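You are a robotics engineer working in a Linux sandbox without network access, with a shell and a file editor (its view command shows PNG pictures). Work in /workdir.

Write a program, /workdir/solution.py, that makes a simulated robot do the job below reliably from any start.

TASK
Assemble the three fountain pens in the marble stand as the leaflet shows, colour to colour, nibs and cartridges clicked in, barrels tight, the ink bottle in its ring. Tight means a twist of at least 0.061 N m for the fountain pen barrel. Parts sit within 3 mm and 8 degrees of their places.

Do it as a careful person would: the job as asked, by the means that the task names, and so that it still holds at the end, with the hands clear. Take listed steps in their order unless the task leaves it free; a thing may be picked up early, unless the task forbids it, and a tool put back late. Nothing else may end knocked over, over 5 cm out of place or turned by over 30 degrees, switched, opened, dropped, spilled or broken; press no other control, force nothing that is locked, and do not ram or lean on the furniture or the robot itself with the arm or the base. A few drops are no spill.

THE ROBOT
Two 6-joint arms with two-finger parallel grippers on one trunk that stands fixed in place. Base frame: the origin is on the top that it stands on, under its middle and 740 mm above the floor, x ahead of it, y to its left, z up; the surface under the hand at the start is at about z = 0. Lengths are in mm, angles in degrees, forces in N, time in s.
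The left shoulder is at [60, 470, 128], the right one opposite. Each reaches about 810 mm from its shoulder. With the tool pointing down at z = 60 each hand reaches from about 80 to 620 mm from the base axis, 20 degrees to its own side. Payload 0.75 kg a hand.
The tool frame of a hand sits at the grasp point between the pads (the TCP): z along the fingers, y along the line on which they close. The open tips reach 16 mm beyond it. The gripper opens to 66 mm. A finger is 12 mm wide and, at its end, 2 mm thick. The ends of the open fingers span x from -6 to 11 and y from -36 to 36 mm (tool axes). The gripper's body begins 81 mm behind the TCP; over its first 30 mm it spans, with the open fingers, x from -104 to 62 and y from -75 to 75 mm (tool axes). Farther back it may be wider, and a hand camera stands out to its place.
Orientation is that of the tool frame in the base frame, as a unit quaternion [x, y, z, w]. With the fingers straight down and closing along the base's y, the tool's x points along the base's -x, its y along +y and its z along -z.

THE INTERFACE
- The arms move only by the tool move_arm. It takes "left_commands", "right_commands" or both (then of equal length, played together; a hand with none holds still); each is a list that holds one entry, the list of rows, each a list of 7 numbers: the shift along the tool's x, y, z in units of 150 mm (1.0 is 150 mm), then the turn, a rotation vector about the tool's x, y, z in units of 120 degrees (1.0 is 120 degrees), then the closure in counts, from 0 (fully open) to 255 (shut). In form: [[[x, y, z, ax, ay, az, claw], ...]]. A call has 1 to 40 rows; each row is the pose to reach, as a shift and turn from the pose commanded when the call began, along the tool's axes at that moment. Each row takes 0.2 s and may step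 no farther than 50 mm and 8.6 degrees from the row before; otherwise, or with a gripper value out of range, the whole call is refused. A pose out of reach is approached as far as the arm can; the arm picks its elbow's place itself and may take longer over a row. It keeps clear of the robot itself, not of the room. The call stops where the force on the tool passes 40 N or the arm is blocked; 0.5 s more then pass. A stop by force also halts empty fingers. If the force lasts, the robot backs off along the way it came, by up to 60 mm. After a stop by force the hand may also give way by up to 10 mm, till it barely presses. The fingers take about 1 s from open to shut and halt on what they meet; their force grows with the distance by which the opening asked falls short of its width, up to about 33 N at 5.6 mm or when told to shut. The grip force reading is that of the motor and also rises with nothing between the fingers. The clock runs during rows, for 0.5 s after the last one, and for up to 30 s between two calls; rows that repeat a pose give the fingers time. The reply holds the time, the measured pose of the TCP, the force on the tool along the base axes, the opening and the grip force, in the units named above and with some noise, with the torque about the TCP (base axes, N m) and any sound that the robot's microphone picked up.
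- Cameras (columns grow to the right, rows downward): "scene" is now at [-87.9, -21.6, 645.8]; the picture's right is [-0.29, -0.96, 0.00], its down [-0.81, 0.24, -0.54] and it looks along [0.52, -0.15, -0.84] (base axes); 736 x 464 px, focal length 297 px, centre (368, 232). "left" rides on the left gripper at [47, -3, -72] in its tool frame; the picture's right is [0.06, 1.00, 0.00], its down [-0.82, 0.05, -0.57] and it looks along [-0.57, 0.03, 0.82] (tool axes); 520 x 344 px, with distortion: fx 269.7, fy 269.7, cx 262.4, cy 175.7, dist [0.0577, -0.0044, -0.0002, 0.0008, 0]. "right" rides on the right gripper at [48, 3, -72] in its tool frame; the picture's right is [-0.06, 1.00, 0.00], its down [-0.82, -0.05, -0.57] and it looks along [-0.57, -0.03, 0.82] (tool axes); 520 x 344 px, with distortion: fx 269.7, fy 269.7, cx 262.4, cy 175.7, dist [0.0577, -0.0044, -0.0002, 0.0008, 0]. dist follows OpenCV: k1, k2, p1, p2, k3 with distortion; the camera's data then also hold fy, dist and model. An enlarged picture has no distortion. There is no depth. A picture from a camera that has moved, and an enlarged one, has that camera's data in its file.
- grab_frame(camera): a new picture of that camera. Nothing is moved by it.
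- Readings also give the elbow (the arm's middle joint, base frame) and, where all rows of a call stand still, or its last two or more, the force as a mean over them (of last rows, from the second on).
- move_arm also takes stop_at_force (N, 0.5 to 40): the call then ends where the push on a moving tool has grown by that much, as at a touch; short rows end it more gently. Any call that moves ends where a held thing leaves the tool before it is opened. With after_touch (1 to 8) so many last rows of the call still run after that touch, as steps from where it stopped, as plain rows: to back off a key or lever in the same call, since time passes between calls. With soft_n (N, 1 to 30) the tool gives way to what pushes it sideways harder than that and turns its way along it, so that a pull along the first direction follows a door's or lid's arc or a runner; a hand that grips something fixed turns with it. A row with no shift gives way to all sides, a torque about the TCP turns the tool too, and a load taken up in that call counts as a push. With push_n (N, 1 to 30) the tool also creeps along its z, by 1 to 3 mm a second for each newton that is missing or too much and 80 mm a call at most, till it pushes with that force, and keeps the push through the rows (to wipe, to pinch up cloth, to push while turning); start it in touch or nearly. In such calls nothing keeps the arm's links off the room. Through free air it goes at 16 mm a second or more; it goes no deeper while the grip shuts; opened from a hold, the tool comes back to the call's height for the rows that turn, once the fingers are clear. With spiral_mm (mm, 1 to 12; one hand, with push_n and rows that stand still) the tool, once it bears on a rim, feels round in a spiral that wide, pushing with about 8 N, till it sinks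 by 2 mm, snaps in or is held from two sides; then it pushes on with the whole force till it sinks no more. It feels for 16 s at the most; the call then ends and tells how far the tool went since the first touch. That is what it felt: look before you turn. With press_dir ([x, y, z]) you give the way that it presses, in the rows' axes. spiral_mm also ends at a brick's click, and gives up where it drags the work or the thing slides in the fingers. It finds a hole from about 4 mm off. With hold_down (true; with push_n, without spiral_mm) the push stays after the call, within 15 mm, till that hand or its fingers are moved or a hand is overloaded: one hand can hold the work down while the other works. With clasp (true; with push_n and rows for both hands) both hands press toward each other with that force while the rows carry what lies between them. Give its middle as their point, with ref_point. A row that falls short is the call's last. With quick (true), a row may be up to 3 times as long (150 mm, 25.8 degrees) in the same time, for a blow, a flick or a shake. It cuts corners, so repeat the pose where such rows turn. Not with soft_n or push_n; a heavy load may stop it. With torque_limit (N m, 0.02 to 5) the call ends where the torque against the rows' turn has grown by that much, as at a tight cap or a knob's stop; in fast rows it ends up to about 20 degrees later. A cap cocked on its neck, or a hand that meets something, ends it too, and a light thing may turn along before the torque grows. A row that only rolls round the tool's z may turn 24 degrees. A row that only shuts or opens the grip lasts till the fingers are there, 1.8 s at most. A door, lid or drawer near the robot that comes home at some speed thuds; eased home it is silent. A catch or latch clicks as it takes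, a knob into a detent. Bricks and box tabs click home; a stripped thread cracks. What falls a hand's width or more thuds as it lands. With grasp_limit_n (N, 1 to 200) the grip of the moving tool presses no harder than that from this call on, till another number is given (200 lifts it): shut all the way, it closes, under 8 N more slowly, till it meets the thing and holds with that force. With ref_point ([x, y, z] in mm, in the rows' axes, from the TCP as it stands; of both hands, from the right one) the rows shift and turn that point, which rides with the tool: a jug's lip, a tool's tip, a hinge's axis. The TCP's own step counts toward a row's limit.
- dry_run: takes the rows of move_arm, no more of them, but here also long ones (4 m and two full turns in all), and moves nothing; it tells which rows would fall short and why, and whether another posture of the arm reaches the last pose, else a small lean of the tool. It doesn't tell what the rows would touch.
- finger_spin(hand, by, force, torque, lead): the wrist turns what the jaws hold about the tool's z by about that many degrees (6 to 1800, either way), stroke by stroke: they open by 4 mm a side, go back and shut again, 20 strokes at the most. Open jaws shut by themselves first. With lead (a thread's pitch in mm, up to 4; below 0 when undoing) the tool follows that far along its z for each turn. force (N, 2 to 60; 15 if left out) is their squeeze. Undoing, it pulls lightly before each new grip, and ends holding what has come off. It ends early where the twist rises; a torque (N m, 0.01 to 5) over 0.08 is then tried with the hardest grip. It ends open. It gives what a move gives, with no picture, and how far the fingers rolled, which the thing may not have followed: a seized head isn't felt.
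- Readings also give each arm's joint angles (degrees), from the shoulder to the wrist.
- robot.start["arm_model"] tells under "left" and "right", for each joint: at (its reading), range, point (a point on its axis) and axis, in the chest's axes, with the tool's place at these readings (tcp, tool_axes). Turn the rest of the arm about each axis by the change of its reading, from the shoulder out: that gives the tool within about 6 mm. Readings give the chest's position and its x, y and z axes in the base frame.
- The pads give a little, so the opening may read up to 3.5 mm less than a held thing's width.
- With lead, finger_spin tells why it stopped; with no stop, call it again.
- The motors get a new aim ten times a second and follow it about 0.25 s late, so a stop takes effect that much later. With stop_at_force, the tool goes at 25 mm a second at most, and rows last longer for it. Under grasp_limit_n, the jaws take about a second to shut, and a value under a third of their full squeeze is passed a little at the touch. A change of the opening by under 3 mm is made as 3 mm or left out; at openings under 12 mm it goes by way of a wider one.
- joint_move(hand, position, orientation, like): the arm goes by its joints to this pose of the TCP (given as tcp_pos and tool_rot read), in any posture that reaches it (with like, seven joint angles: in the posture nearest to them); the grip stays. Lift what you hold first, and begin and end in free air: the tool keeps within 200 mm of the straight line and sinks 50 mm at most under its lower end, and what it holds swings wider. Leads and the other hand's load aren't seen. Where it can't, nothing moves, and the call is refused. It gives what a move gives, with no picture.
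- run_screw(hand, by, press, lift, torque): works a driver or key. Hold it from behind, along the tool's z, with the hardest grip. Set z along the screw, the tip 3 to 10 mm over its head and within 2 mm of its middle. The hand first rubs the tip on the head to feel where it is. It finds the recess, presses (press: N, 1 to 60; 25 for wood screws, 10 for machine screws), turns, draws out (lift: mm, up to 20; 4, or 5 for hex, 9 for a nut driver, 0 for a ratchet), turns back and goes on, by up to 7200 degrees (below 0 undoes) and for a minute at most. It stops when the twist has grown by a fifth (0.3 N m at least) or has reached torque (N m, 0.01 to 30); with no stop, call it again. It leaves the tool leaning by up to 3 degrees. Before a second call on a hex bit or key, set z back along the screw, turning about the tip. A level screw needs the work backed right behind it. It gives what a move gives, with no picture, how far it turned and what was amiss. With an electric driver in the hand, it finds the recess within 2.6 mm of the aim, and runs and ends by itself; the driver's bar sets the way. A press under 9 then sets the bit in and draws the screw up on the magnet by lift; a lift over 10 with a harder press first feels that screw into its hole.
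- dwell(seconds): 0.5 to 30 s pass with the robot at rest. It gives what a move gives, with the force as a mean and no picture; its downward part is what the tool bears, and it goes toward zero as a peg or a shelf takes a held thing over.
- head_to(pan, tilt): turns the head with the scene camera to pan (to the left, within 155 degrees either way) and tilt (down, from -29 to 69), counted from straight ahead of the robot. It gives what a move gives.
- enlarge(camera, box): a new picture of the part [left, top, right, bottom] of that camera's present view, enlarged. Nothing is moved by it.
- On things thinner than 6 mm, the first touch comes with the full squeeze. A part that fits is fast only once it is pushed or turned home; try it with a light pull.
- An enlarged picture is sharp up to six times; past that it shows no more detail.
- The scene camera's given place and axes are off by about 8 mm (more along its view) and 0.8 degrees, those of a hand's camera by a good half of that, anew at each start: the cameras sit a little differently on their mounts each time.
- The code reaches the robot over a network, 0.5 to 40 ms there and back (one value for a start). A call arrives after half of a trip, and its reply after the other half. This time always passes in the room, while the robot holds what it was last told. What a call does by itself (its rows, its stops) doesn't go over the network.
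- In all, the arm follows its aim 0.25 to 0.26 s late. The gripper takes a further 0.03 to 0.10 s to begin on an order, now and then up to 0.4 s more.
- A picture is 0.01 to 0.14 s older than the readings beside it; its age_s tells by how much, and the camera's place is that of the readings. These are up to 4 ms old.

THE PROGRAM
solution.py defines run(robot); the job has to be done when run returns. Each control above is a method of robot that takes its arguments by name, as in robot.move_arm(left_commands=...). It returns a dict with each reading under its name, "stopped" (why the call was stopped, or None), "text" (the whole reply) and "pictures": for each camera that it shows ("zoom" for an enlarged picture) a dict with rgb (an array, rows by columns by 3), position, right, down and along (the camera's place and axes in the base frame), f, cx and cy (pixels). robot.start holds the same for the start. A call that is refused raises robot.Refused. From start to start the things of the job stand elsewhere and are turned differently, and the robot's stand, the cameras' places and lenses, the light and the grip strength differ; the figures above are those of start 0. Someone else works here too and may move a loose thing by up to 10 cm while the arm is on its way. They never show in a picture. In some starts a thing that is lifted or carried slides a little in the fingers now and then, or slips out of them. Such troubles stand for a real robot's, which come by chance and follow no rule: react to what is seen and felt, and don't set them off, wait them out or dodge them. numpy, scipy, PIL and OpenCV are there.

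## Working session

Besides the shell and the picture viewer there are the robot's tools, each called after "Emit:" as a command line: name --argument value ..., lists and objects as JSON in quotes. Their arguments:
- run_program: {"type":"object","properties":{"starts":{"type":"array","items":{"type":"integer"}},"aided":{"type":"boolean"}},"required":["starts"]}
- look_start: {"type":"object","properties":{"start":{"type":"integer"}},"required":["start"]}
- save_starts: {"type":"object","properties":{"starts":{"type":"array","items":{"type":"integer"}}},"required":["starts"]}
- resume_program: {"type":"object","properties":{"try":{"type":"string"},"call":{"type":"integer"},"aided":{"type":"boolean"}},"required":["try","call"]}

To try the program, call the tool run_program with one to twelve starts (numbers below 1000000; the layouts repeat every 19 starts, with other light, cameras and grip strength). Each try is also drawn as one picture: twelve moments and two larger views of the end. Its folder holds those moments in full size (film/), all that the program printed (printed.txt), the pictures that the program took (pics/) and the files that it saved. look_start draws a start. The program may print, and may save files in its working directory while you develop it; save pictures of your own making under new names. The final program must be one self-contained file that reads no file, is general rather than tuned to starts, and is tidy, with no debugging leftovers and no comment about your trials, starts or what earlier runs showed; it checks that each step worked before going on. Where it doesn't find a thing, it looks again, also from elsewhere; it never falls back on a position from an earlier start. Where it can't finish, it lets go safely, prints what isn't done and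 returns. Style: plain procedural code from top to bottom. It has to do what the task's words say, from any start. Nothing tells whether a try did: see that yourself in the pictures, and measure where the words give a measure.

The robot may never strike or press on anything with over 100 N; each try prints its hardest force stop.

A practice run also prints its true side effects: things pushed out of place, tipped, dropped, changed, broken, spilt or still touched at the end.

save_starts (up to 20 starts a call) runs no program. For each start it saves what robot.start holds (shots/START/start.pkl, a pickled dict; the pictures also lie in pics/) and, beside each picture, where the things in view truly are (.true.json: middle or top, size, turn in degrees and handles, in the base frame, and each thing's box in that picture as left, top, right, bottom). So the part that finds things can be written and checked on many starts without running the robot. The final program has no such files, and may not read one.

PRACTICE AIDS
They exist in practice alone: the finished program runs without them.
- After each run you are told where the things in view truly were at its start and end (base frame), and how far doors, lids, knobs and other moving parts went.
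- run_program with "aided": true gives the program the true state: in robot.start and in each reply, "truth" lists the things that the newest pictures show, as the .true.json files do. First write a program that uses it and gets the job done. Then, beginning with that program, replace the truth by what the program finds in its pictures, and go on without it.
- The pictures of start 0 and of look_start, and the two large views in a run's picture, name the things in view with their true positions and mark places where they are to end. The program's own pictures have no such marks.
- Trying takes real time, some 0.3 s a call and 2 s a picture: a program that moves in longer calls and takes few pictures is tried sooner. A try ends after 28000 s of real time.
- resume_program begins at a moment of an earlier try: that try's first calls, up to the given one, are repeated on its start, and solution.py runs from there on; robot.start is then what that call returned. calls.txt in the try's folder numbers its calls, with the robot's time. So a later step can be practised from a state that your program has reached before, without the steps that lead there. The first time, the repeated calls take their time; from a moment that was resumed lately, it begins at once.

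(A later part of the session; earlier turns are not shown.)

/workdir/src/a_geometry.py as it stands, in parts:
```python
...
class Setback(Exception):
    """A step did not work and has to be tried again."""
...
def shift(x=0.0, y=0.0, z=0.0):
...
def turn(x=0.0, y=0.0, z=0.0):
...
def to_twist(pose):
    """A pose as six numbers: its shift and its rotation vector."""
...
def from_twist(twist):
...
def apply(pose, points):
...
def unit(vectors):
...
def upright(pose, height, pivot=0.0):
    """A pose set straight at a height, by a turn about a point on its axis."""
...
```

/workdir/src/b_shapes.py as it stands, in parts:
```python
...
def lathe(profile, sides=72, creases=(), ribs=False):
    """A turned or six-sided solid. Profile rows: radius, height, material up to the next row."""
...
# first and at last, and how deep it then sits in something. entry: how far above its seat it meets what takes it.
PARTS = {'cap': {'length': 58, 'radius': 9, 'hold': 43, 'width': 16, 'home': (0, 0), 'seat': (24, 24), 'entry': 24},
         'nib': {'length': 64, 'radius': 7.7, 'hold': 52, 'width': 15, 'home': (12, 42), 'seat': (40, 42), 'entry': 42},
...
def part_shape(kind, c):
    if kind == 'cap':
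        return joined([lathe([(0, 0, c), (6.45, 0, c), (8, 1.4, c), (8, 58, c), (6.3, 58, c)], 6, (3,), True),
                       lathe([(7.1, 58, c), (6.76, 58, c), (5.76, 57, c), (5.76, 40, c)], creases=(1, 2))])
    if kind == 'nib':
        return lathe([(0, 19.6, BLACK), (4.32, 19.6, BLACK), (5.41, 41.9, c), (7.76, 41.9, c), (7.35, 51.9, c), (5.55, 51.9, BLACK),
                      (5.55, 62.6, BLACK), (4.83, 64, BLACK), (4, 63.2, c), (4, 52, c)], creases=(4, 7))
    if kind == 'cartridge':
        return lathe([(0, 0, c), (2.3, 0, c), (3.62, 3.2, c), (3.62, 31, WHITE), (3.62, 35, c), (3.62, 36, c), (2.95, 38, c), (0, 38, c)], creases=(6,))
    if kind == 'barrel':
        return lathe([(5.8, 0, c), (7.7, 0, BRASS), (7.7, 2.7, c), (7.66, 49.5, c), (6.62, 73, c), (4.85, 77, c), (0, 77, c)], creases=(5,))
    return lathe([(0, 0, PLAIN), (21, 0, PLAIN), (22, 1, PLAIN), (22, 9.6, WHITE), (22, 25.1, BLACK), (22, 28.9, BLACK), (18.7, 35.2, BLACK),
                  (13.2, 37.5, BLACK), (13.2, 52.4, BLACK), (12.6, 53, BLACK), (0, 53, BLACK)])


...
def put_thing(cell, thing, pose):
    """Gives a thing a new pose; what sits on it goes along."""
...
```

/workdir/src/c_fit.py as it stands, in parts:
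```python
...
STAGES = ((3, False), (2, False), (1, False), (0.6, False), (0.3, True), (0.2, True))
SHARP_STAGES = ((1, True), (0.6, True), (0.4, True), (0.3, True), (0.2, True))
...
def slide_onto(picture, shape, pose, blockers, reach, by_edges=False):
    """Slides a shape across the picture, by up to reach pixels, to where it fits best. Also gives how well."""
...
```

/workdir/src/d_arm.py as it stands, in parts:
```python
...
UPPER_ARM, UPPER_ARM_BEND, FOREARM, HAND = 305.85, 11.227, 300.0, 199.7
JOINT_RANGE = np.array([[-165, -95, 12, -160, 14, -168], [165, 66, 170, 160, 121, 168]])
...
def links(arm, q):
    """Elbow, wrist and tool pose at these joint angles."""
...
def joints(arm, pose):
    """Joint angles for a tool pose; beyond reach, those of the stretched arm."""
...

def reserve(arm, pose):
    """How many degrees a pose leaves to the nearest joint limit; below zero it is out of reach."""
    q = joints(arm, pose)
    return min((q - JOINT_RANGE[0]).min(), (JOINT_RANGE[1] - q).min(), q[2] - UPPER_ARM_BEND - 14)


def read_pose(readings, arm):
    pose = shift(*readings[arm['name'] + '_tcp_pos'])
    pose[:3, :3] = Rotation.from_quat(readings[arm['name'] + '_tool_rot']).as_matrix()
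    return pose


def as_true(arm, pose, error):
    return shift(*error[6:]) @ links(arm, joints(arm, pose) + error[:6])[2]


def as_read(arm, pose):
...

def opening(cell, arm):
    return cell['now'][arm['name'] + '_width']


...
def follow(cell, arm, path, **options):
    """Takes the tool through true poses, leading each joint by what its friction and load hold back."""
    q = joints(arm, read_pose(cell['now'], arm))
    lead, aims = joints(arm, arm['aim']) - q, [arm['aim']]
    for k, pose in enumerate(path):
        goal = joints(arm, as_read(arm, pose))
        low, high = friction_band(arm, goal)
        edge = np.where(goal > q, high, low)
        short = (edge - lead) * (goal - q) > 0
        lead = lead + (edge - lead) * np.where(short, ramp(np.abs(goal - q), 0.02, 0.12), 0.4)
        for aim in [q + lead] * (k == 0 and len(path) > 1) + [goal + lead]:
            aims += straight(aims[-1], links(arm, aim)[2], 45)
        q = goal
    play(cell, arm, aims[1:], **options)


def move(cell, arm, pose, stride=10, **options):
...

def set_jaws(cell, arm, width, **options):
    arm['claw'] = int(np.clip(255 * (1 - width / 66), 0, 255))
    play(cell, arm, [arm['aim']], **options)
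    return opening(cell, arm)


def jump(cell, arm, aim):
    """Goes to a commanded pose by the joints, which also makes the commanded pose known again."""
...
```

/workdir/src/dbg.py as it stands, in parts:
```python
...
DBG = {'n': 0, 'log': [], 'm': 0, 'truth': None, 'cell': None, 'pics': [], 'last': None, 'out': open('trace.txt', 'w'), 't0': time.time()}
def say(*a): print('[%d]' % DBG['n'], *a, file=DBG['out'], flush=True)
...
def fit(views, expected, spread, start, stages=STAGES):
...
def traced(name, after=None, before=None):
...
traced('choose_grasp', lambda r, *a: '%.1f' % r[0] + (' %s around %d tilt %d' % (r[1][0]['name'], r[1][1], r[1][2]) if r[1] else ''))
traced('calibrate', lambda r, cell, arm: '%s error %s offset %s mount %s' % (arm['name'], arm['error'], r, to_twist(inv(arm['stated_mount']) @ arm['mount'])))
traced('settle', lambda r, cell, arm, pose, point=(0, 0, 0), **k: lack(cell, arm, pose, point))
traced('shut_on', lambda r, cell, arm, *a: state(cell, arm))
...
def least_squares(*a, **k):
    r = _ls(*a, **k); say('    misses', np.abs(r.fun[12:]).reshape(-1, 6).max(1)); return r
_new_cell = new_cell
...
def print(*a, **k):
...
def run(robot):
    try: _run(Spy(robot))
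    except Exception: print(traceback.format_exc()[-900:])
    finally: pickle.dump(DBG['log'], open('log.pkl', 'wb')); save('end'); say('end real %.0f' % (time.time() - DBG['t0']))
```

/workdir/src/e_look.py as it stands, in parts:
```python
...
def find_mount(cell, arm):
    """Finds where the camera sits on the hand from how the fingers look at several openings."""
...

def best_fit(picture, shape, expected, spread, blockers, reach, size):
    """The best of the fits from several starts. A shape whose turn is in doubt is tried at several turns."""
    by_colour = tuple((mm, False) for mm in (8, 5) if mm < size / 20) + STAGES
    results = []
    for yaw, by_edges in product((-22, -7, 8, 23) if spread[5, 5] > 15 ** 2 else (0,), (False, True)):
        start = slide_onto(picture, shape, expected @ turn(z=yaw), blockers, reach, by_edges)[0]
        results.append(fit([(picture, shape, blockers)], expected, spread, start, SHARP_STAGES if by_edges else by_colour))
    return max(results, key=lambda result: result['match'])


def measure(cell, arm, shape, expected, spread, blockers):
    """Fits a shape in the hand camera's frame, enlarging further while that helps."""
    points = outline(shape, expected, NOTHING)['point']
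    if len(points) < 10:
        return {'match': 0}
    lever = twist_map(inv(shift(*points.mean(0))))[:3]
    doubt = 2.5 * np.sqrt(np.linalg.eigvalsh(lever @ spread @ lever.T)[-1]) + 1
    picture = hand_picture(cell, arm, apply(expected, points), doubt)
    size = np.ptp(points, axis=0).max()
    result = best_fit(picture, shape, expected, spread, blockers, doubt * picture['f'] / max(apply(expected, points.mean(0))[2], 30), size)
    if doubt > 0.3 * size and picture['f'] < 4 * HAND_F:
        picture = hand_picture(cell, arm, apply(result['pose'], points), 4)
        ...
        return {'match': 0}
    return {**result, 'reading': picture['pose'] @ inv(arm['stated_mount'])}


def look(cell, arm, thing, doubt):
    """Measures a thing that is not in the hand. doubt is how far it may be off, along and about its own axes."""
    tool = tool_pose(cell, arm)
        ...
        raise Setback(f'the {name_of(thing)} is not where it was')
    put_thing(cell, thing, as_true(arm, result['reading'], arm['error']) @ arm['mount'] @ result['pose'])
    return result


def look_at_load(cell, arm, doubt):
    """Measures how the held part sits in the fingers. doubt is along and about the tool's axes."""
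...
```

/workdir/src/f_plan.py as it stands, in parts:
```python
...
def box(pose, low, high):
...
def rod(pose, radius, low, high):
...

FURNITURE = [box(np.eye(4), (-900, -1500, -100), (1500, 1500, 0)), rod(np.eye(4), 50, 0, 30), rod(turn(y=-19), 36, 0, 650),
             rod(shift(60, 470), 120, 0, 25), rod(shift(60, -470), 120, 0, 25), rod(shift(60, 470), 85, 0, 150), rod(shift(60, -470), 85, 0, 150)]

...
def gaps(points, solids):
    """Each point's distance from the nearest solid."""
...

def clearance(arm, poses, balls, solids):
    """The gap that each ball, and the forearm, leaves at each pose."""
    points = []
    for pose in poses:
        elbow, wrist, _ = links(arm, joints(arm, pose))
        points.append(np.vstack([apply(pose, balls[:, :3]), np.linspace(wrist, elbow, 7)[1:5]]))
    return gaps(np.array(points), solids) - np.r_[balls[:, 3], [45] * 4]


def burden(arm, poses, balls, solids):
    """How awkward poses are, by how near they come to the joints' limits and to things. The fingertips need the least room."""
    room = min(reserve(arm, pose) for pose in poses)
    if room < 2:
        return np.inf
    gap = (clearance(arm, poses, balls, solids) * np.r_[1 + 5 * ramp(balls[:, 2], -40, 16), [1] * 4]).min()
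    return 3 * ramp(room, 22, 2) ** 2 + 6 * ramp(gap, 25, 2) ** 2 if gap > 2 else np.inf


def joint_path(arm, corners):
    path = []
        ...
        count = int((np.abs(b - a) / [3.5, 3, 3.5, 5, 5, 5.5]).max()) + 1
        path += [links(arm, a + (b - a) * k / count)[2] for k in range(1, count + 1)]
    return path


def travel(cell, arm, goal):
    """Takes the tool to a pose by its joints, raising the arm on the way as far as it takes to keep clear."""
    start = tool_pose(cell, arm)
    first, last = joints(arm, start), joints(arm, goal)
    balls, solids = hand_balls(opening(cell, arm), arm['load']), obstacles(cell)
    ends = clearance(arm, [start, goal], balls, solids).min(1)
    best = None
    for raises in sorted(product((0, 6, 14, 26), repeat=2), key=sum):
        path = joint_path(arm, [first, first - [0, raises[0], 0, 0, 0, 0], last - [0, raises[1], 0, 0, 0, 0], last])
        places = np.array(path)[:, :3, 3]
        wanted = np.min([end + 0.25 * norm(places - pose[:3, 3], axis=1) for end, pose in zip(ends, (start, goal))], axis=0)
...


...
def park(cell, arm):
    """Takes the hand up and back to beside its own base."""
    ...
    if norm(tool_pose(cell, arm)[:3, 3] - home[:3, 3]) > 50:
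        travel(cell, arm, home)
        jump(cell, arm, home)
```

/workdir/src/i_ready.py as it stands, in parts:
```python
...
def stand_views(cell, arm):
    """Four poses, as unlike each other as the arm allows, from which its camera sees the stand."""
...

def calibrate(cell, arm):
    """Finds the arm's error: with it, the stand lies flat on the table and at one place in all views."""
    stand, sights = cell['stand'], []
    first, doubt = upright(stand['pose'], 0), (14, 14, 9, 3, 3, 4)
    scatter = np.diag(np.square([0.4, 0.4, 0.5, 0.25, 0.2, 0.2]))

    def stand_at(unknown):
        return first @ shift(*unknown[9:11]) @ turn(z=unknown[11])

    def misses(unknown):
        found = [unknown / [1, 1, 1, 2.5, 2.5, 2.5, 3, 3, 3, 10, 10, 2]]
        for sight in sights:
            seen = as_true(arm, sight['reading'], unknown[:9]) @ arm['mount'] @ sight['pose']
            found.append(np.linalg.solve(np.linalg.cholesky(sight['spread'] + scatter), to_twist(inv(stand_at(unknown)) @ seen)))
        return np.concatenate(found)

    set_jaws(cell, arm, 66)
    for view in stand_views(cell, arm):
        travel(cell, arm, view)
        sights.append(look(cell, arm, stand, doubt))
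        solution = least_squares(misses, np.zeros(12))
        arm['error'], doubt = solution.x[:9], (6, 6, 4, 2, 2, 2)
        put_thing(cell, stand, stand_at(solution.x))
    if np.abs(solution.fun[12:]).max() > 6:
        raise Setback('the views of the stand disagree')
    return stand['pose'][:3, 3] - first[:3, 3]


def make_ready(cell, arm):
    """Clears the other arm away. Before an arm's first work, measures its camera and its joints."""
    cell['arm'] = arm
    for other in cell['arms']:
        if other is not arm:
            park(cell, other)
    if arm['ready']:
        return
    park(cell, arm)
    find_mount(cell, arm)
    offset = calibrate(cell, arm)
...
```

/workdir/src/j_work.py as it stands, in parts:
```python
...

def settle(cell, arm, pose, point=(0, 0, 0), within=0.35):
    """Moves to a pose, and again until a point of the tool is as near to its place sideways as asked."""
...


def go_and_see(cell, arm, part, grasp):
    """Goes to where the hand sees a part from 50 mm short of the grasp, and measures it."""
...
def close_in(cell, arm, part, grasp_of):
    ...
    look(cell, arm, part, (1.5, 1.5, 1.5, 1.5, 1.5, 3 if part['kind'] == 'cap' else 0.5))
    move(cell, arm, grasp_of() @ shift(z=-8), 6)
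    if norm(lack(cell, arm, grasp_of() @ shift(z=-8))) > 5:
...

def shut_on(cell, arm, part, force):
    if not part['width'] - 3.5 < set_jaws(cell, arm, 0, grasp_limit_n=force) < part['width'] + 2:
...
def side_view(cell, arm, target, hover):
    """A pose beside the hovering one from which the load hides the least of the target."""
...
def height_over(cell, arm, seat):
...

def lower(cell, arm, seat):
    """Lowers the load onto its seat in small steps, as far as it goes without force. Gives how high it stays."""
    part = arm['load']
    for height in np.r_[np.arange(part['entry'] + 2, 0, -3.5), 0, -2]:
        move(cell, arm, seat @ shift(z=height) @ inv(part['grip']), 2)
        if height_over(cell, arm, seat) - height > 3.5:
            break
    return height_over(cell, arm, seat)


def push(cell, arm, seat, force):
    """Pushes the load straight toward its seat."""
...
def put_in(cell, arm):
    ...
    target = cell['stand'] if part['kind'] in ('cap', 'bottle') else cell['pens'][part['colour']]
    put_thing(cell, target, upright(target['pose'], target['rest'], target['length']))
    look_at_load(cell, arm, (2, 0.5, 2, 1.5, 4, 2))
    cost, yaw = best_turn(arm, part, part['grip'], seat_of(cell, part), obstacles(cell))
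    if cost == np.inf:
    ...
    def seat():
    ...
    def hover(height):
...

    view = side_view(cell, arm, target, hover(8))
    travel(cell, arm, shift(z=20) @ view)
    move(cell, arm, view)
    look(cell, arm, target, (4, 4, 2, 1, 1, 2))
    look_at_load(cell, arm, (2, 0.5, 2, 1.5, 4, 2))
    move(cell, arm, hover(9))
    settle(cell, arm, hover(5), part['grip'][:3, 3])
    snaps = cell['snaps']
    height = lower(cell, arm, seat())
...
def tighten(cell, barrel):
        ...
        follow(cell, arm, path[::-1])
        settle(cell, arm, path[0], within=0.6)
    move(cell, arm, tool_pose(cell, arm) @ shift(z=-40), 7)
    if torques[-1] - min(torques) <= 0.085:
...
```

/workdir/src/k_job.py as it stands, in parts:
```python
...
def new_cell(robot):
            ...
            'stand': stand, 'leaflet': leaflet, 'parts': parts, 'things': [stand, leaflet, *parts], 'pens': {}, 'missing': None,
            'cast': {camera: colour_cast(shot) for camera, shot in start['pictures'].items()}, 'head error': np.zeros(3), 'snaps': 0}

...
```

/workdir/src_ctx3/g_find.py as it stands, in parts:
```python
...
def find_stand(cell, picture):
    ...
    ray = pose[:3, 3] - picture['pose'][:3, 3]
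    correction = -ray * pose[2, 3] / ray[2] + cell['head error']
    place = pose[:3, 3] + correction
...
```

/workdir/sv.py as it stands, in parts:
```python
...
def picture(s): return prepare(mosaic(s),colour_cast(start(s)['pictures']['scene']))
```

Emit:
run_program --starts '[33]'

```text
start 33: the program ran to its end; ended at 162 s after 116 calls; force stops 0; side effects: none; picture: runs/022_start33/film.png
truly, at the start (base frame, mm): marble pen stand middle [190.0, -10.0, 24.0], turned 21.0 degrees; fountain pen cap middle [172.0, 265.0, 29.0], turned -178.0 degrees; fountain pen cap middle [307.0, 356.0, 29.0], turned 78.0 degrees; fountain pen cap middle [112.0, 165.0, 29.0], turned -62.0 degrees; ink bottle middle [365.0, -298.0, 27.0], turned 157.0 degrees; nib section middle [327.0, 159.0, 44.0], turned 77.0 degrees; ink cartridge middle [143.0, -260.0, 37.0], turned 110.0 degrees; fountain pen barrel middle [181.0, -198.0, 57.0], turned 110.0 degrees; nib section middle [348.0, 246.0, 44.0], turned 77.0 degrees; ink cartridge middle [127.0, -218.0, 37.0], turned 110.0 degrees; fountain pen barrel middle [196.0, -240.0, 57.0], turned 110.0 degrees; nib section middle [338.0, 202.0, 44.0], turned 77.0 degrees; ink cartridge middle [111.0, -176.0, 37.0], turned 110.0 degrees; fountain pen barrel middle [165.0, -156.0, 57.0], turned 110.0 degrees; letter block middle [313.0, 565.0, 21.0], turned -90.0 degrees; thumb nut middle [405.0, 590.0, 7.0], turned 90.0 degrees
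truly, at the end (base frame, mm): marble pen stand middle [190.0, -10.0, 24.0], turned 21.0 degrees; fountain pen cap middle [172.0, 265.0, 29.0], turned -178.0 degrees; fountain pen cap middle [307.0, 356.0, 29.0], turned 78.0 degrees; fountain pen cap middle [112.0, 165.0, 29.0], turned -62.0 degrees; ink bottle middle [365.0, -298.0, 27.0], turned 157.0 degrees; nib section middle [327.0, 159.0, 44.0], turned 77.0 degrees; ink cartridge middle [143.0, -260.0, 37.0], turned 110.0 degrees; fountain pen barrel middle [181.0, -198.0, 57.0], turned 110.0 degrees; nib section middle [348.0, 246.0, 44.0], turned 77.0 degrees; ink cartridge middle [127.0, -218.0, 37.0], turned 110.0 degrees; fountain pen barrel middle [196.0, -240.0, 57.0], turned 110.0 degrees; nib section middle [338.0, 202.0, 44.0], turned 77.0 degrees; ink cartridge middle [111.0, -176.0, 37.0], turned 110.0 degrees; fountain pen barrel middle [165.0, -156.0, 57.0], turned 110.0 degrees; fountain pen leaflet middle [552.0, 44.0, 133.0], turned -104.0 degrees; nib holder middle [308.0, 209.0, 27.0], turned -103.0 degrees
```

```bash
cd /workdir && cat runs/022_start33/trace.txt
```

```text
[6] arrive lead [-0.05 -0.04 -0.17  0.07 -0.05 -0.45] cart [ 0.31 -0.74  1.17]
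[7] dwell lead [-0.06 -0.01 -0.26  0.07  0.01 -0.47] cart [ 0.31 -0.94  1.47]
[8] dwell lead [-0.06 -0.11 -0.19  0.05 -0.12 -0.46] cart [ 0.31 -1.04  1.77]
[9] dwell lead [-0.02 -0.07 -0.34  0.05 -0.01 -0.43] cart [ 0.61 -1.14  2.27]
[10] dwell lead [ 0.01 -0.11 -0.35 -0.04 -0.04 -0.38] cart [ 0.61 -1.24  2.57]
[11] row1 lead [ 0.01 -0.11 -0.37 -0.04 -0.02 -0.38] cart [ 0.61 -1.24  2.67]
[12] row1 lead [ 0.03 -0.10 -0.43 -0.04  0.04 -0.37] cart [ 0.71 -1.24  2.97]
[13] row1 lead [ 0.02 -0.09 -0.47 -0.04  0.07 -0.37] cart [ 0.71 -1.34  3.07]
[14] row1 lead [ 0.02 -0.09 -0.48 -0.04  0.09 -0.37] cart [ 0.71 -1.34  3.17]
[15] row1 lead [-0.01 -0.15 -0.42  0.02 -0.01 -0.41] cart [ 0.71 -1.34  3.27]
[16] row1 lead [-0.03 -0.15 -0.46  0.02  0.03 -0.03] cart [ 0.61 -1.44  3.47]
[17] row1 lead [-0.02 -0.15 -0.51  0.02  0.07 -0.01] cart [ 0.71 -1.44  3.67]
[18] row1 lead [-0.02 -0.15 -0.53  0.02  0.09 -0.01] cart [ 0.71 -1.44  3.77]
[19] row1 lead [-0.02 -0.15 -0.54  0.02  0.11 -0.01] cart [ 0.71 -1.44  3.87]
[20] row1 lead [-0.03 -0.13 -0.58  0.02  0.13 -0.02] cart [ 0.71 -1.54  3.97]
[21] row1 lead [ 0.02 -0.18 -0.54 -0.07  0.07  0.04] cart [ 0.71 -1.54  4.07]
[22] row1 lead [ 0.02 -0.18 -0.55 -0.07  0.09  0.04] cart [ 0.71 -1.54  4.17]
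[23] row1 lead [ 0.02 -0.18 -0.54 -0.07  0.07  0.04] cart [ 0.71 -1.54  4.07]
[24] row1 lead [ 0.02 -0.18 -0.55 -0.07  0.09  0.04] cart [ 0.71 -1.54  4.17]
[25] row15 lead [ 0.01 -0.17 -0.64 -0.07  0.17  0.03] cart [ 0.71 -1.64  4.57]
[26] row15 lead [ 0.02 -0.20 -0.69 -0.07  0.23  0.04] cart [ 0.71 -1.54  4.97]
[27] row15 lead [ 0.02 -0.20 -0.74 -0.07  0.29  0.04] cart [ 0.71 -1.54  5.27]
[28] row15 lead [-0.02 -0.27 -0.69 -0.00  0.21 -0.01] cart [ 0.71 -1.54  5.47]
[29] row15 lead [-0.06 -0.28 -0.71 -0.00  0.25 -0.05] cart [ 0.41 -1.64  5.67]
[30] dwell5 lead [-0.01 -0.34 -0.70 -0.09  0.22  0.00] cart [ 0.41 -1.64  5.97]
[31] dwell5 lead [-0.01 -0.34 -0.73 -0.09  0.26  0.00] cart [ 0.41 -1.64  6.17]
[32] dwell5 lead [-0.01 -0.36 -0.72 -0.09  0.27  0.01] cart [ 0.41 -1.54  6.27]
[33] down2 lead [ 0.02 -0.36 -0.36 -0.16 -0.00  0.04] cart [ 0.11 -1.14  4.37]
[34] down2 lead [-0.02 -0.29 -0.28 -0.05  0.08 -0.01] cart [ 0.01 -0.64  3.47]
[35] down2 lead [ 0.00 -0.24 -0.08 -0.02 -0.01  0.01] cart [ 0.01 -0.14  2.07]
[36] down2 lead [ 0.05 -0.32  0.05 -0.05 -0.22  0.07] cart [ 0.31 -0.14  1.97]
[37] down2 lead [ 0.07 -0.41  0.16 -0.05 -0.23  0.09] cart [ 0.21  0.36  2.07]
[38] down2 lead [ 0.04 -0.31  0.15 -0.02 -0.17  0.05] cart [ 0.01  0.36  1.37]
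[39] down2 lead [ 0.06 -0.28  0.13 -0.05 -0.34  0.07] cart [ 0.41 -0.24  1.27]
[40] down2 lead [ 0.05 -0.29 -0.06 -0.05 -0.14  0.07] cart [ 0.41 -0.34  2.37]
[41] down2 lead [ 0.04 -0.32  0.13 -0.02 -0.14  0.05] cart [ 0.01  0.36  1.57]
[42] down2 lead [ 0.07 -0.35  0.25 -0.05 -0.39  0.09] cart [ 0.31  0.16  1.17]
[43] down2 lead [ 0.05 -0.36  0.13 -0.02 -0.10  0.06] cart [ 0.01  0.56  1.87]
[44] down2 lead [ 0.06 -0.34  0.10 -0.05 -0.25  0.08] cart [ 0.31 -0.04  1.87]
[45] down2 lead [ 0.02 -0.40  0.17  0.05 -0.18  0.02] cart [ 0.11  0.46  1.97]
[46] down2 lead [ 0.08 -0.36  0.10 -0.05 -0.24  0.10] cart [ 0.41  0.06  1.97]
[47] up2 lead [ 0.07 -0.41 -0.25 -0.05  0.17  0.09] cart [ 0.41 -0.04  4.17]
[48] up2 lead [ 0.00 -0.39 -0.67  0.07  0.22 -0.00] cart [ 1.11 -1.54  6.17]
[49] up2 lead [-0.01 -0.56 -0.79  0.09  0.10 -0.01] cart [ 1.51 -2.24  7.97]
[50] up2 lead [-0.00 -0.62 -0.84  0.07  0.06  0.10] cart [ 1.61 -2.54  8.67]
[51] up2 lead [ 0.02 -0.67 -0.97  0.07  0.23  0.13] cart [ 1.71 -2.34  9.67]
[52] up2 lead [ 0.00 -0.72 -1.14  0.04  0.29  0.11] cart [ 1.71 -2.84 10.87]
[53] up2 lead [ 0.06 -0.76 -0.96 -0.02  0.25  0.17] cart [ 1.51 -2.14 10.27]
[54] up2 lead [ 0.04 -0.79 -0.96 -0.03  0.27  0.16] cart [ 1.31 -2.04 10.47]
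[55] up2 lead [ 0.05 -0.89 -0.92  0.02  0.09  0.16] cart [ 1.71 -2.24 10.97]
[56] up2 lead [ 0.01 -0.92 -1.06  0.02  0.25  0.12] cart [ 1.41 -2.34 11.87]
[57] up2 lead [-0.01 -0.88 -0.93  0.04  0.25  0.10] cart [ 1.11 -1.84 10.97]
[58] up2 lead [ 0.03 -0.95 -0.63  0.04  0.01  0.14] cart [ 1.11 -1.24  9.87]
[59] up2 lead [ 0.00 -1.07 -0.67  0.09 -0.09  0.11] cart [ 1.21 -1.54 10.87]
[60] up2 lead [-0.04 -1.05 -1.01  0.16  0.15  0.06] cart [ 1.41 -2.04 12.57]
[62] arrive lead [-0.12 -2.21  0.12  0.20 -0.14  0.29] cart [-0.96  0.70 20.29]
[63] dwell lead [-0.13 -2.10 -0.04  0.20 -0.09  0.28] cart [-0.86  0.40 20.09]
[64] dwell lead [-0.13 -2.06 -0.05  0.20 -0.12  0.29] cart [-0.76  0.30 19.79]
[65] dwell lead [-0.13 -1.98 -0.14  0.13 -0.01  0.27] cart [-1.06  0.20 19.49]
[66] dwell lead [-0.17 -1.88 -0.28  0.23  0.08  0.24] cart [-1.06  0.10 19.19]
[67] row1 lead [-0.17 -1.88 -0.25  0.23  0.06  0.24] cart [-1.06  0.10 19.09]
[68] row1 lead [-0.18 -1.80 -0.37  0.23  0.10  0.24] cart [-0.96 -0.10 18.99]
[69] row1 lead [-0.18 -1.81 -0.34  0.23  0.08  0.24] cart [-0.96 -0.10 18.89]
[70] row1 lead [-0.18 -1.81 -0.31  0.23  0.06  0.24] cart [-0.96 -0.10 18.79]
[71] row1 lead [-0.18 -1.78 -0.35  0.23  0.06  0.24] cart [-0.96 -0.20 18.69]
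[72] row1 lead [-0.18 -1.79 -0.29  0.23  0.01  0.24] cart [-0.96 -0.20 18.49]
[73] row1 lead [-0.16 -1.76 -0.33  0.23  0.02  0.25] cart [-0.76 -0.20 18.39]
[74] row1 lead [-0.16 -1.77 -0.30  0.23 -0.00  0.26] cart [-0.76 -0.20 18.29]
[75] row1 lead [-0.17 -1.74 -0.33  0.23 -0.00  0.25] cart [-0.76 -0.30 18.19]
[76] row1 lead [-0.17 -1.75 -0.28  0.23 -0.05  0.25] cart [-0.76 -0.30 17.99]
[77] row1 lead [-0.17 -1.75 -0.25  0.23 -0.07  0.25] cart [-0.76 -0.30 17.89]
[78] row1 lead [-0.19 -1.77 -0.18  0.23 -0.12  0.23] cart [-0.96 -0.40 17.69]
[79] row1 lead [-0.20 -1.74 -0.21  0.23 -0.12  0.22] cart [-0.96 -0.50 17.59]
[80] row1 lead [-0.20 -1.75 -0.18  0.23 -0.14  0.22] cart [-0.96 -0.50 17.49]
[81] row15 lead [-0.18 -1.48 -0.37  0.23 -0.22 -0.12] cart [-0.36 -1.20 15.99]
[82] row15 lead [-0.19 -1.53 -0.17  0.23 -0.37 -0.13] cart [-0.46 -1.20 15.39]
[83] row15 lead [-0.17 -1.64  0.21  0.16 -0.54 -0.12] cart [-0.76 -0.80 14.49]
[84] row15 lead [-0.19 -1.68  0.39  0.16 -0.69 -0.14] cart [-0.96 -0.90 13.89]
[85] row15 lead [-0.19 -1.60  0.33  0.19 -0.55 -0.13] cart [-0.96 -0.60 13.39]
[86] dwell5 lead [-0.17 -1.52  0.34  0.13 -0.55 -0.12] cart [-0.96 -0.60 12.59]
[87] dwell5 lead [-0.14 -1.47  0.35  0.06 -0.51 -0.11] cart [-1.06 -0.50 12.09]
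[88] dwell5 lead [-0.17 -1.49  0.42  0.06 -0.57 -0.13] cart [-1.26 -0.60 11.89]
[89] down2 lead [-0.15 -1.61  0.77  0.09 -0.64 -0.11] cart [-1.36  0.20 11.19]
[90] down2 lead [-0.20 -1.68  0.43  0.19 -0.57 -0.15] cart [-1.16 -0.50 13.69]
[91] down2 lead [-0.18 -1.87  0.50  0.10 -0.51 -0.14] cart [-1.46 -0.20 15.09]
[92] down2 lead [-0.15 -1.93  0.45  0.10 -0.41 -0.12] cart [-1.36  0.10 15.89]
[93] down2 lead [-0.19 -1.95  0.02  0.20 -0.30 -0.14] cart [-0.86 -0.70 18.39]
[94] down2 lead [-0.19 -2.17  0.29  0.17 -0.52 -0.14] cart [-0.96 -0.70 18.99]
[95] down2 lead [-0.18 -2.05  0.11  0.20 -0.30 -0.13] cart [-0.86 -0.50 18.79]
[96] down2 lead [-0.16 -2.18  0.13  0.17 -0.34 -0.12] cart [-0.76 -0.60 19.99]
[97] down2 lead [-0.17 -2.13  0.40  0.20 -0.50 -0.13] cart [-0.86 -0.40 18.09]
[98] down2 lead [-0.14 -2.22  0.17  0.08 -0.41 -0.11] cart [-0.76 -0.90 20.09]
[99] down2 lead [-0.06 -2.27  0.46  0.01 -0.55 -0.14] cart [-0.46 -0.30 19.09]
[100] down2 lead [-0.11 -2.44  0.45  0.14 -0.57 -0.18] cart [-0.36 -0.40 20.69]
[101] down2 lead [-0.11 -2.31  0.21  0.14 -0.45 -0.18] cart [-0.16 -0.80 20.79]
[102] down2 lead [-0.08 -2.29  0.09  0.14 -0.35 -0.15] cart [ 0.14 -0.80 21.19]
[103] up2 lead [-0.08 -2.19 -0.42  0.11 -0.10 -0.15] cart [ 0.44 -1.50 22.89]
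[104] up2 lead [-0.10 -2.07 -0.96  0.18  0.22 -0.17] cart [ 0.74 -2.00 24.59]
[105] up2 lead [-0.08 -2.09 -0.60  0.11 -0.02 -0.15] cart [ 0.54 -1.60 22.89]
[106] up2 lead [-0.05 -1.98 -0.87  0.08 -0.02 -0.12] cart [ 1.04 -2.20 23.29]
[107] up2 lead [-0.06 -1.93 -0.75  0.11 -0.03 -0.13] cart [ 0.84 -1.80 22.19]
[108] up2 lead [-0.08 -1.80 -0.69  0.14 -0.06 -0.15] cart [ 0.64 -1.70 20.69]
[109] up2 lead [-0.09 -1.74 -0.80  0.14 -0.01 -0.15] cart [ 0.64 -1.80 20.69]
[110] up2 lead [-0.03 -1.65 -0.54  0.01 -0.17 -0.11] cart [ 0.54 -1.50 18.49]
[111] up2 lead [-0.04 -1.58 -0.74  0.01 -0.04 -0.11] cart [ 0.54 -1.60 18.89]
[112] up2 lead [-0.11 -1.37 -1.09  0.20  0.23 -0.17] cart [ 0.54 -1.70 18.69]
[113] up2 lead [-0.10 -1.26 -1.04  0.13  0.17 -0.17] cart [ 0.44 -1.80 17.39]
[114] up2 lead [-0.07 -1.26 -0.20  0.12 -0.26 -0.03] cart [ 0.14 -0.80 12.99]
[115] up2 lead [-0.08 -1.00 -0.64  0.15  0.07 -0.03] cart [ 0.24 -0.90 12.79]
[116] up2 lead [-0.05 -0.84 -0.60  0.09 -0.03 -0.01] cart [ 0.44 -1.10 11.09]
[116] saved end
[116] end real 33
```

```bash
cd /workdir/runs/021_start9 && grep -E "look|load" trace.txt | awk '{for(i=1;i<=NF;i++) if($i ~ /^m0\.[0-7]/) print}' | cut -c1-140; python3 ../../mont.py ../../tmp/m.png 4 0.7 $(grep -E "look|load" trace.txt | grep -E " m0\.[0-7]" | sed -E 's/.*#([0-9]+).*/\1/' | head -12 | xargs printf "fit_%03d.jpg ") fit_065.jpg fit_066.jpg
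```

```text
[103]   load #18 m0.77 tip moved [0.  0.2 0. ] turn [-0.2  0.   0. ] est-true [-7.1  3.9  1.7] tilt 1
[140]   load #23 m0.77 tip moved [ 0.  -0.   0.1] turn [-0.   0.1  0.1] est-true [ 2.1 -2.5  1.7] tilt 1
[248]   look #35 blue nib m0.12 moved [0. 0. 0.] lean [0. 0.] yaw 0.0 est-true [ 2.1 -3.3  0. ] tilt 0
[362]   look #49 red cap m0.71 moved [-6.9  4.3  0.3] lean [-0.5 -0.4] yaw -1.7 est-true [-5.6  3.2  0.3] tilt 0
[397]   look #54 blue cap m0.68 moved [-6.1  3.8  0.7] lean [0.6 0.5] yaw -0.2 est-true [-6.3  2.1  0.7] tilt 0
[413]   look #57 blue cap m0.65 moved [0.  0.5 0.6] lean [0.4 0.6] yaw 0.7 est-true [-6.2  2.6  0.7] tilt 0
[447]   look #62 yellow cap m0.71 moved [-10.5   5.7   0.4] lean [-0.  -0.3] yaw 0.0 est-true [-6.8  2.9  0.4] tilt 0
[481]   look #67 red cap m0.69 moved [-0.1  0.3  0.6] lean [-0.8 -0.7] yaw -0.3 est-true [-5.2  3.9  0.7] tilt 0
[500]   look #70 red cap m0.70 moved [-0. -0.  1.] lean [-0.9 -0.7] yaw -0.3 est-true [-5.2  3.9  1. ] tilt 0
[523]   look #73 red cap m0.67 moved [ 0.1 -0.   0.6] lean [-0.7 -0.7] yaw -1.0 est-true [-5.3  3.9  0.6] tilt 0
```

View /workdir/tmp/m.png

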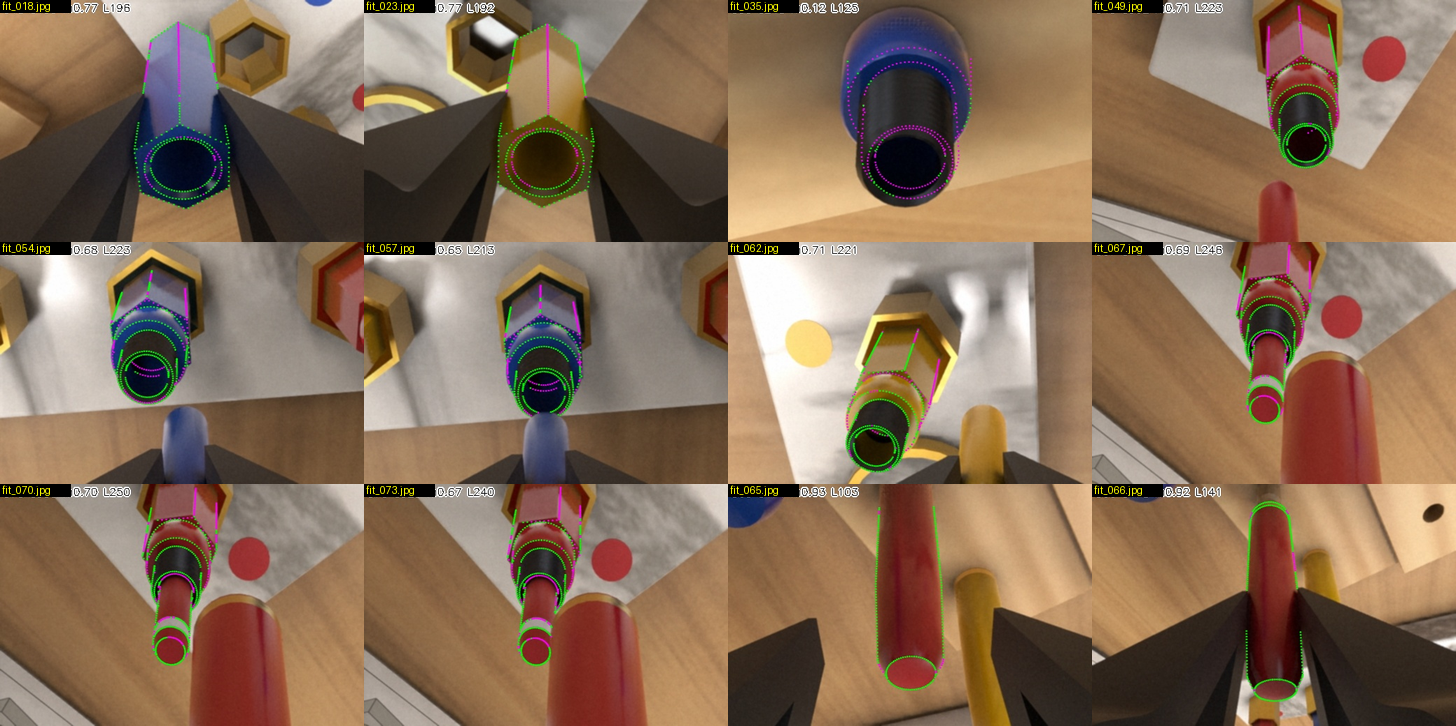

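```bash
cd /workdir && python3 - <<'E'
def sub(f,a,b):
    s=open(f).read(); assert s.count(a)==1,(f,a,s.count(a)); open(f,'w').write(s.replace(a,b))
def cut(f,a,b,new):
    s=open(f).read(); i=s.index(a); j=s.index(b,i) if b else len(s); open(f,'w').write(s[:i]+new+s[j:])
sub('src/b_shapes.py',"(6.45, 0, c), (8, 1.4, c), (8, 58, c), (6.3, 58, c)]","(6.65, 0, c), (8.23, 1.4, c), (8.23, 58, c), (6.5, 58, c)]")
sub('src/b_shapes.py',"lathe([(7.1, 58, c), (6.76, 58, c), (5.76, 57, c), (5.76, 40, c)]","lathe([(7.3, 58, c), (6.95, 58, c), (5.93, 57, c), (5.93, 40, c)]")
sub('src/b_shapes.py',"'radius': 9, 'hold': 43, 'width': 16,","'radius': 9.5, 'hold': 43, 'width': 16.4,")
# arm
cut('src/d_arm.py','def reserve','def read_pose','''def true_pose(arm, q, error):
    return shift(*error[6:]) @ links(arm, q + error[:6])[2]


def joints_for(arm, pose):
    """The joint readings at which the tool truly has a pose."""
    return joints(arm, shift(*-arm['error'][6:]) @ pose) - arm['error'][:6]


def reserve(arm, pose):
    """How many degrees a pose leaves to the nearest joint limit; below zero it is out of reach."""
    q = joints_for(arm, pose)
    return min((q - JOINT_RANGE[0]).min(), (JOINT_RANGE[1] - q).min(), q[2] - UPPER_ARM_BEND - 14)


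''')
cut('src/d_arm.py','def as_true','def opening','''def present_joints(cell, arm):
    return joints(arm, read_pose(cell['now'], arm))


def tool_pose(cell, arm):
    return true_pose(arm, present_joints(cell, arm), arm['error'])


''')
s=open('src/d_arm.py').read()
s=s.replace("q = joints(arm, read_pose(cell['now'], arm))","q = present_joints(cell, arm)").replace("joints(arm, as_read(arm, pose))","joints_for(arm, pose)")
open('src/d_arm.py','w').write(s)
sub('src/d_arm.py','def set_jaws','''def creep(cell, arm, end, way, point=(0, 0, 0)):
    """Goes straight to a pose in small steps, from a way (a vector) short of it, and aims off by what a point of the tool
    has missed so far. Ends early where the tool is held up. Gives the distance that is left."""
    trim, along = np.zeros(3), unit(way)
    for share in np.linspace(1, 0, int(norm(way) / 3.2) + 2)[1:]:
        pose = shift(*-share * way) @ end
        move(cell, arm, shift(*trim) @ pose, 2)
        miss = lack(cell, arm, pose, point)
        trim = np.clip(trim + 0.5 * miss, -3, 3)
        if miss @ along > 5.5:
            break
    return lack(cell, arm, end, point) @ along


def set_jaws''')
# look
sub('src/e_look.py',"""    return {**result, 'reading': picture['pose'] @ inv(arm['stated_mount'])}""","""    return {**result, 'joints': joints(arm, picture['pose'] @ inv(arm['stated_mount']))}""")
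sub('src/e_look.py',"as_true(arm, result['reading'], arm['error'])","true_pose(arm, result['joints'], arm['error'])")
cut('src/e_look.py','def best_fit','def measure','''def best_fit(picture, shape, expected, spread, blockers, reach, size):
    """The best of the fits from several starts, and from further ones while none fits well."""
    by_colour = tuple((mm, False) for mm in (8, 5) if mm < size / 20) + STAGES
    turns = [turn(z=yaw) for yaw in ((-22, -7, 8, 23) if spread[5, 5] > 15 ** 2 else (0,))]
    further = [from_twist(sign * column) for column in np.linalg.cholesky(spread).T[2:] for sign in (-1.3, 1.3)] * int(size < 150)
    best = {'match': -1}
    for k, (offset, by_edges) in enumerate(list(product(turns, (False, True))) + list(product(further, [True]))):
        if k < 2 * len(turns) or best['match'] < 0.8:
            start = slide_onto(picture, shape, expected @ offset, blockers, reach, by_edges)[0]
            result = fit([(picture, shape, blockers)], expected, spread, start, SHARP_STAGES if by_edges else by_colour)
            best = max(best, result, key=lambda entry: entry['match'])
    return best


''')
# plan
cut('src/f_plan.py','def clearance','def burden','''def clearance(arm, poses, balls, solids):
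    """The gap that each ball, the forearm and the back of the upper arm leave at each pose."""
    points = []
    for pose in poses:
        q = joints_for(arm, pose)
        elbow, wrist, _ = links(arm, q)
        back = apply(shift(*arm['shoulder']) @ turn(z=q[0]) @ turn(y=q[1]), [(-22, -52, 315), (-22, 52, 315)])
        points.append(np.vstack([apply(pose, balls[:, :3]), np.linspace(wrist, elbow, 7)[1:5], back]))
    return gaps(np.array(points), solids) - np.r_[balls[:, 3], [45] * 4, 0, 0]


''')
sub('src/f_plan.py',"[1] * 4])","[1] * 6])")
sub('src/f_plan.py',"path += [links(arm, a + (b - a) * k / count)[2] for","path += [true_pose(arm, a + (b - a) * k / count, arm['error']) for")
sub('src/f_plan.py',"    first, last = joints(arm, start), joints(arm, goal)\n","")
sub('src/f_plan.py',"""    for raises in sorted(product((0, 6, 14, 26), repeat=2), key=sum):
        path = joint_path(arm, [first, first - [0, raises[0], 0, 0, 0, 0], last - [0, raises[1], 0, 0, 0, 0], last])
""","""    for up, down in sorted(product((0, 35, 80, 140), repeat=2), key=sum):
        corners = [joints_for(arm, pose) for pose in (start, shift(z=up) @ start, shift(z=down) @ goal, goal)]
        path = joint_path(arm, np.clip(corners, JOINT_RANGE[0] + [0, 0, 12, 0, 0, 0], JOINT_RANGE[1]))
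""")
sub('src/f_plan.py',"""FURNITURE = [box(np.eye(4), (-900, -1500, -100), (1500, 1500, 0)), rod(np.eye(4), 50, 0, 30), rod(turn(y=-19), 36, 0, 650),
             rod(""","""# The table, the wall at its right end, the head's mast and the arms' bases.
FURNITURE = [box(np.eye(4), (-900, -1500, -100), (1500, 1500, 0)), box(np.eye(4), (-900, -1500, 0), (1500, -605, 1000)),
             rod(np.eye(4), 50, 0, 30), rod(turn(y=-19), 36, 0, 650),
             rod(""")
sub('src/f_plan.py',"""        travel(cell, arm, home)
        jump(cell, arm, home)""","""        travel(cell, arm, home)
        jump(cell, arm, links(arm, joints_for(arm, home))[2])""")
sub('src/g_find.py',"correction = -ray * pose[2, 3] / ray[2] + cell['head error']","correction = -ray * pose[2, 3] / ray[2]")
cut('src/i_ready.py','def calibrate',None,'''def calibrate(cell, arm):
    """Finds the arm's error: with it, all views show the stand flat on the table and where it was seen before."""
    stand, sights = cell['stand'], []
    first, doubt = upright(stand['pose'], 0), (14, 14, 9, 3, 3, 4)
    scatter = np.diag(np.square([0.4, 0.4, 0.5, 0.25, 0.2, 0.2]))

    def misses(unknown):
        found = [unknown / [1, 1, 1, 2.5, 2.5, 2.5, 10, 10, 3, 2]]
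        for sight in sights:
            seen = true_pose(arm, sight['joints'], unknown[:9]) @ arm['mount'] @ sight['pose']
            found.append(np.linalg.solve(np.linalg.cholesky(sight['spread'] + scatter), to_twist(inv(first @ turn(z=unknown[9])) @ seen)))
        return np.concatenate(found)

    set_jaws(cell, arm, 66)
    for view in stand_views(cell, arm):
        travel(cell, arm, view)
        sights.append(look(cell, arm, stand, doubt))
        solution = least_squares(misses, np.zeros(10))
        arm['error'], doubt = solution.x[:9], (6, 6, 4, 2, 2, 2)
        put_thing(cell, stand, first @ turn(z=solution.x[9]))
    if np.abs(solution.fun[10:]).max() > 6:
        raise Setback('the views of the stand disagree')


def make_ready(cell, arm):
    """Clears the other arm away. Before an arm's first work, measures its camera and its joints."""
    for other in cell['arms']:
        if other is not arm or not arm['ready']:
            cell['arm'] = other
            park(cell, other)
    cell['arm'] = arm
    if not arm['ready']:
        find_mount(cell, arm)
        calibrate(cell, arm)
        arm['ready'] = True


''')
sub('src/k_job.py'," 'head error': np.zeros(3),","")
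# work
cut('src/j_work.py','def settle','def go_and_see','')
cut('src/j_work.py',"    move(cell, arm, grasp_of() @ shift(z=-8), 6)","def shut_on","""    move(cell, arm, grasp_of() @ shift(z=-15), 5)
    if creep(cell, arm, grasp_of(), 15 * grasp_of()[:3, 2]) > 4:
        raise Setback('something is in the way of the fingers')


""")
cut('src/j_work.py',"def lower","def push",'''def lower(cell, arm, seat):
    """Lowers the load onto its seat from 13 mm over the entry, as far as it goes with a light push. Gives how high it stays."""
    part = arm['load']
    creep(cell, arm, seat @ shift(z=-3) @ inv(part['grip']), -(part['entry'] + 16) * seat[:3, 2], part['grip'][:3, 3])
    return height_over(cell, arm, seat)


''')
sub('src/j_work.py',"""    move(cell, arm, hover(9))
    settle(cell, arm, hover(5), part['grip'][:3, 3])
""","""    move(cell, arm, hover(13), 5)
""")
sub('src/j_work.py',"view = side_view(cell, arm, target, hover(8))","view = side_view(cell, arm, target, hover(12))")
sub('src/j_work.py',"""    travel(cell, arm, shift(z=20) @ view)
    move(cell, arm, view)
""","""    travel(cell, arm, view)
""")
sub('src/j_work.py',"""        settle(cell, arm, path[0], within=0.6)
""","""        move(cell, arm, path[0])
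""")
sub('src/j_work.py',"""    put_thing(cell, target, upright(target['pose'], target['rest'], target['length']))
    look_at_load(cell, arm, (2, 0.5, 2, 1.5, 4, 2))
""","""    put_thing(cell, target, upright(target['pose'], target['rest'], target['length']))
""")
s=open('src/dbg.py').read()
s=s.replace("traced('settle', lambda r, cell, arm, pose, point=(0, 0, 0), **k: lack(cell, arm, pose, point))","""_lack = lack
def lack(*a):
    r = _lack(*a); DBG.setdefault('lacks', []).append(r); return r
def lacks():
    L = DBG.pop('lacks', []); return ' '.join('%.1f,%.1f,%.0f' % tuple(v) for v in L[:-1])
traced('creep', lambda r, *a: 'left %.1f: %s' % (r, lacks()))""")
s=s.replace("'%s error %s offset %s mount %s' % (arm['name'], arm['error'], r,","'%s error %s mount %s' % (arm['name'], arm['error'],").replace("r.fun[12:]","r.fun[10:]")
s=s.replace("except Exception: print(traceback.format_exc()[-900:])","except Exception: print(traceback.format_exc()[-400:]); say(traceback.format_exc())")
open('src/dbg.py','w').write(s)
E
./build.sh dbg.py; python3 h1.py 'runs/021_start9/m_03[3-6].pkl' 'runs/021_start9/m_049.pkl' 'runs/021_start9/m_05[47].pkl' 'runs/021_start9/m_06[27].pkl' 'runs/020*/m_02[357].pkl'; python3 p1.py $(seq 0 18)
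```

```text
021_start9/m_033.pkl cap 0  was 0.96 now 0.97   | 0.96 d0.0 | 0.96 d0.1 | 0.96 d0.0 0.7s
021_start9/m_034.pkl nib 0 H was 0.84 now 0.84   | 0.85 d0.0 | 0.85 d0.1 | 0.84 d0.0 0.4s
021_start9/m_035.pkl nib 1  was 0.12 now 0.80   | 0.79 d0.3 | 0.81 d0.2 | 0.80 d0.0 1.6s
021_start9/m_036.pkl nib 1  was 0.86 now 0.79   | 0.79 d0.2 | 0.79 d0.1 | 0.79 d0.0 2.6s
021_start9/m_049.pkl cap 0  was 0.71 now 0.87   | 0.87 d0.1 | 0.87 d0.0 | 0.88 d0.1 1.2s
021_start9/m_054.pkl cap 1  was 0.68 now 0.77   | 0.76 d0.0 | 0.76 d0.0 | 0.77 d0.2 4.9s
021_start9/m_057.pkl cap 1  was 0.65 now 0.80   | 0.80 d0.0 | 0.80 d0.2 | 0.80 d0.2 3.8s
021_start9/m_062.pkl cap 2  was 0.71 now 0.87   | 0.87 d0.1 | 0.86 d0.1 | 0.87 d0.0 1.0s
021_start9/m_067.pkl cap 0  was 0.69 now 0.76   | 0.76 d0.6 | 0.75 d0.1 | 0.78 d0.0 5.6s
020_start14/m_023.pkl cap 0  was 0.33 now 0.93   | 0.93 d0.1 | 0.93 d0.1 | 0.92 d0.5 0.4s
020_start14/m_025.pkl cap 0  was 0.32 now 0.96   | 0.95 d0.1 | 0.96 d0.1 | 0.96 d0.2 0.6s
020_start14/m_027.pkl cap 0  was 0.32 now 0.95   | 0.95 d0.1 | 0.95 d0.0 | 0.95 d0.0 0.7s
0  r-30/2 r-15/1 l-15/2 l30/4 l30/4 l-15/2 r-42/5 r-30/2 r0/1 r-15/1 r-30/2 r0/0 r-30/2 6
1  l0/0 r0/0 r15/2 l0/1 l0/0 l-15/2 r-30/2 r0/0 r0/0 r-15/1 r-15/2 r0/0 r-30/2 4
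2  l0/0 l0/0 l0/0 l0/0 l0/0 l0/1 r15/5 r-30/2 r-15/1 r-15/1 r-15/1 r0/0 r-30/2 3
3  r0/0 r0/0 r0/0 r30/4 l30/4 l-15/2 r-15/2 r0/0 r0/0 r0/0 r0/0 r0/0 r-42/3 6
4  l0/0 r0/0 l-15/2 l0/0 l0/0 l-15/2 r0/1 r0/0 r0/0 r-15/1 r0/0 r0/0 r-30/3 4
5  r0/0 r0/0 l0/0 l30/4 l-15/2 l0/1 r-42/4 r-15/1 r0/0 r-15/1 r-15/1 r0/0 r-30/2 3
6  l0/1 l0/0 l0/0 l0/0 l0/0 l0/0 r-15/3 r-15/2 r-15/1 r0/0 r0/0 r-15/1 l-42/4 3
7  l0/0 l0/0 l0/0 l0/0 l0/0 l0/0 r-30/2 r-15/1 r0/0 r-30/2 r-15/1 r0/0 r-30/2 2
8  r0/1 l0/0 r0/0 l0/1 l0/0 l0/0 r-15/2 r0/0 r0/0 r-15/1 r-15/1 r0/0 r-30/3 2
9  l-15/2 r0/0 l0/0 l-15/2 l-15/2 l0/0 r-15/2 r0/0 r0/0 r-15/1 r-15/1 r0/0 r-30/2 2
10  l0/0 r0/0 r0/0 l0/1 l0/0 l0/2 r0/0 r0/0 r-15/1 r0/0 r-15/1 r-15/1 r-42/3 3
11  r0/0 l0/0 r0/1 r-15/2 l0/1 l0/0 r-30/5 r-30/2 r0/1 r-15/1 r0/0 r0/0 l-30/3 6
12  l-15/2 l-30/2 r0/0 r-15/2 r-30/4 r-15/2 r15/2 r-15/1 r0/0 r-15/1 r-30/2 r0/0 r-30/2 4
13  l-54/6 r0/0 r-15/1 r-30/4 l-30/5 r-42/6 r0/0 r0/0 r-15/1 r0/0 r0/0 r-15/1 r-54/4 4
14  l0/0 l0/0 l0/0 l0/0 l0/0 l0/0 r-15/2 r0/0 r0/0 r0/0 r0/0 r0/0 r-30/3 2
15  l0/0 l0/0 l0/0 l0/0 l0/0 l0/0 r-30/2 r-15/1 r0/0 r-30/2 r-15/1 r0/0 r-30/2 5
16  l0/0 l0/0 l0/0 l0/0 l0/0 l0/0 r-15/2 r0/0 r0/0 r-30/2 r-15/1 r0/0 r-30/2 4
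17  l0/0 l0/0 l0/0 l0/0 l0/0 l-15/2 r-15/2 r0/0 r0/0 r-15/1 r0/0 r0/0 r-30/2 2
18  l0/0 l0/0 l-15/1 l0/0 l0/0 l-15/2 r-15/2 r0/0 r0/0 r-15/1 r0/1 r0/0 r-30/2 4
```

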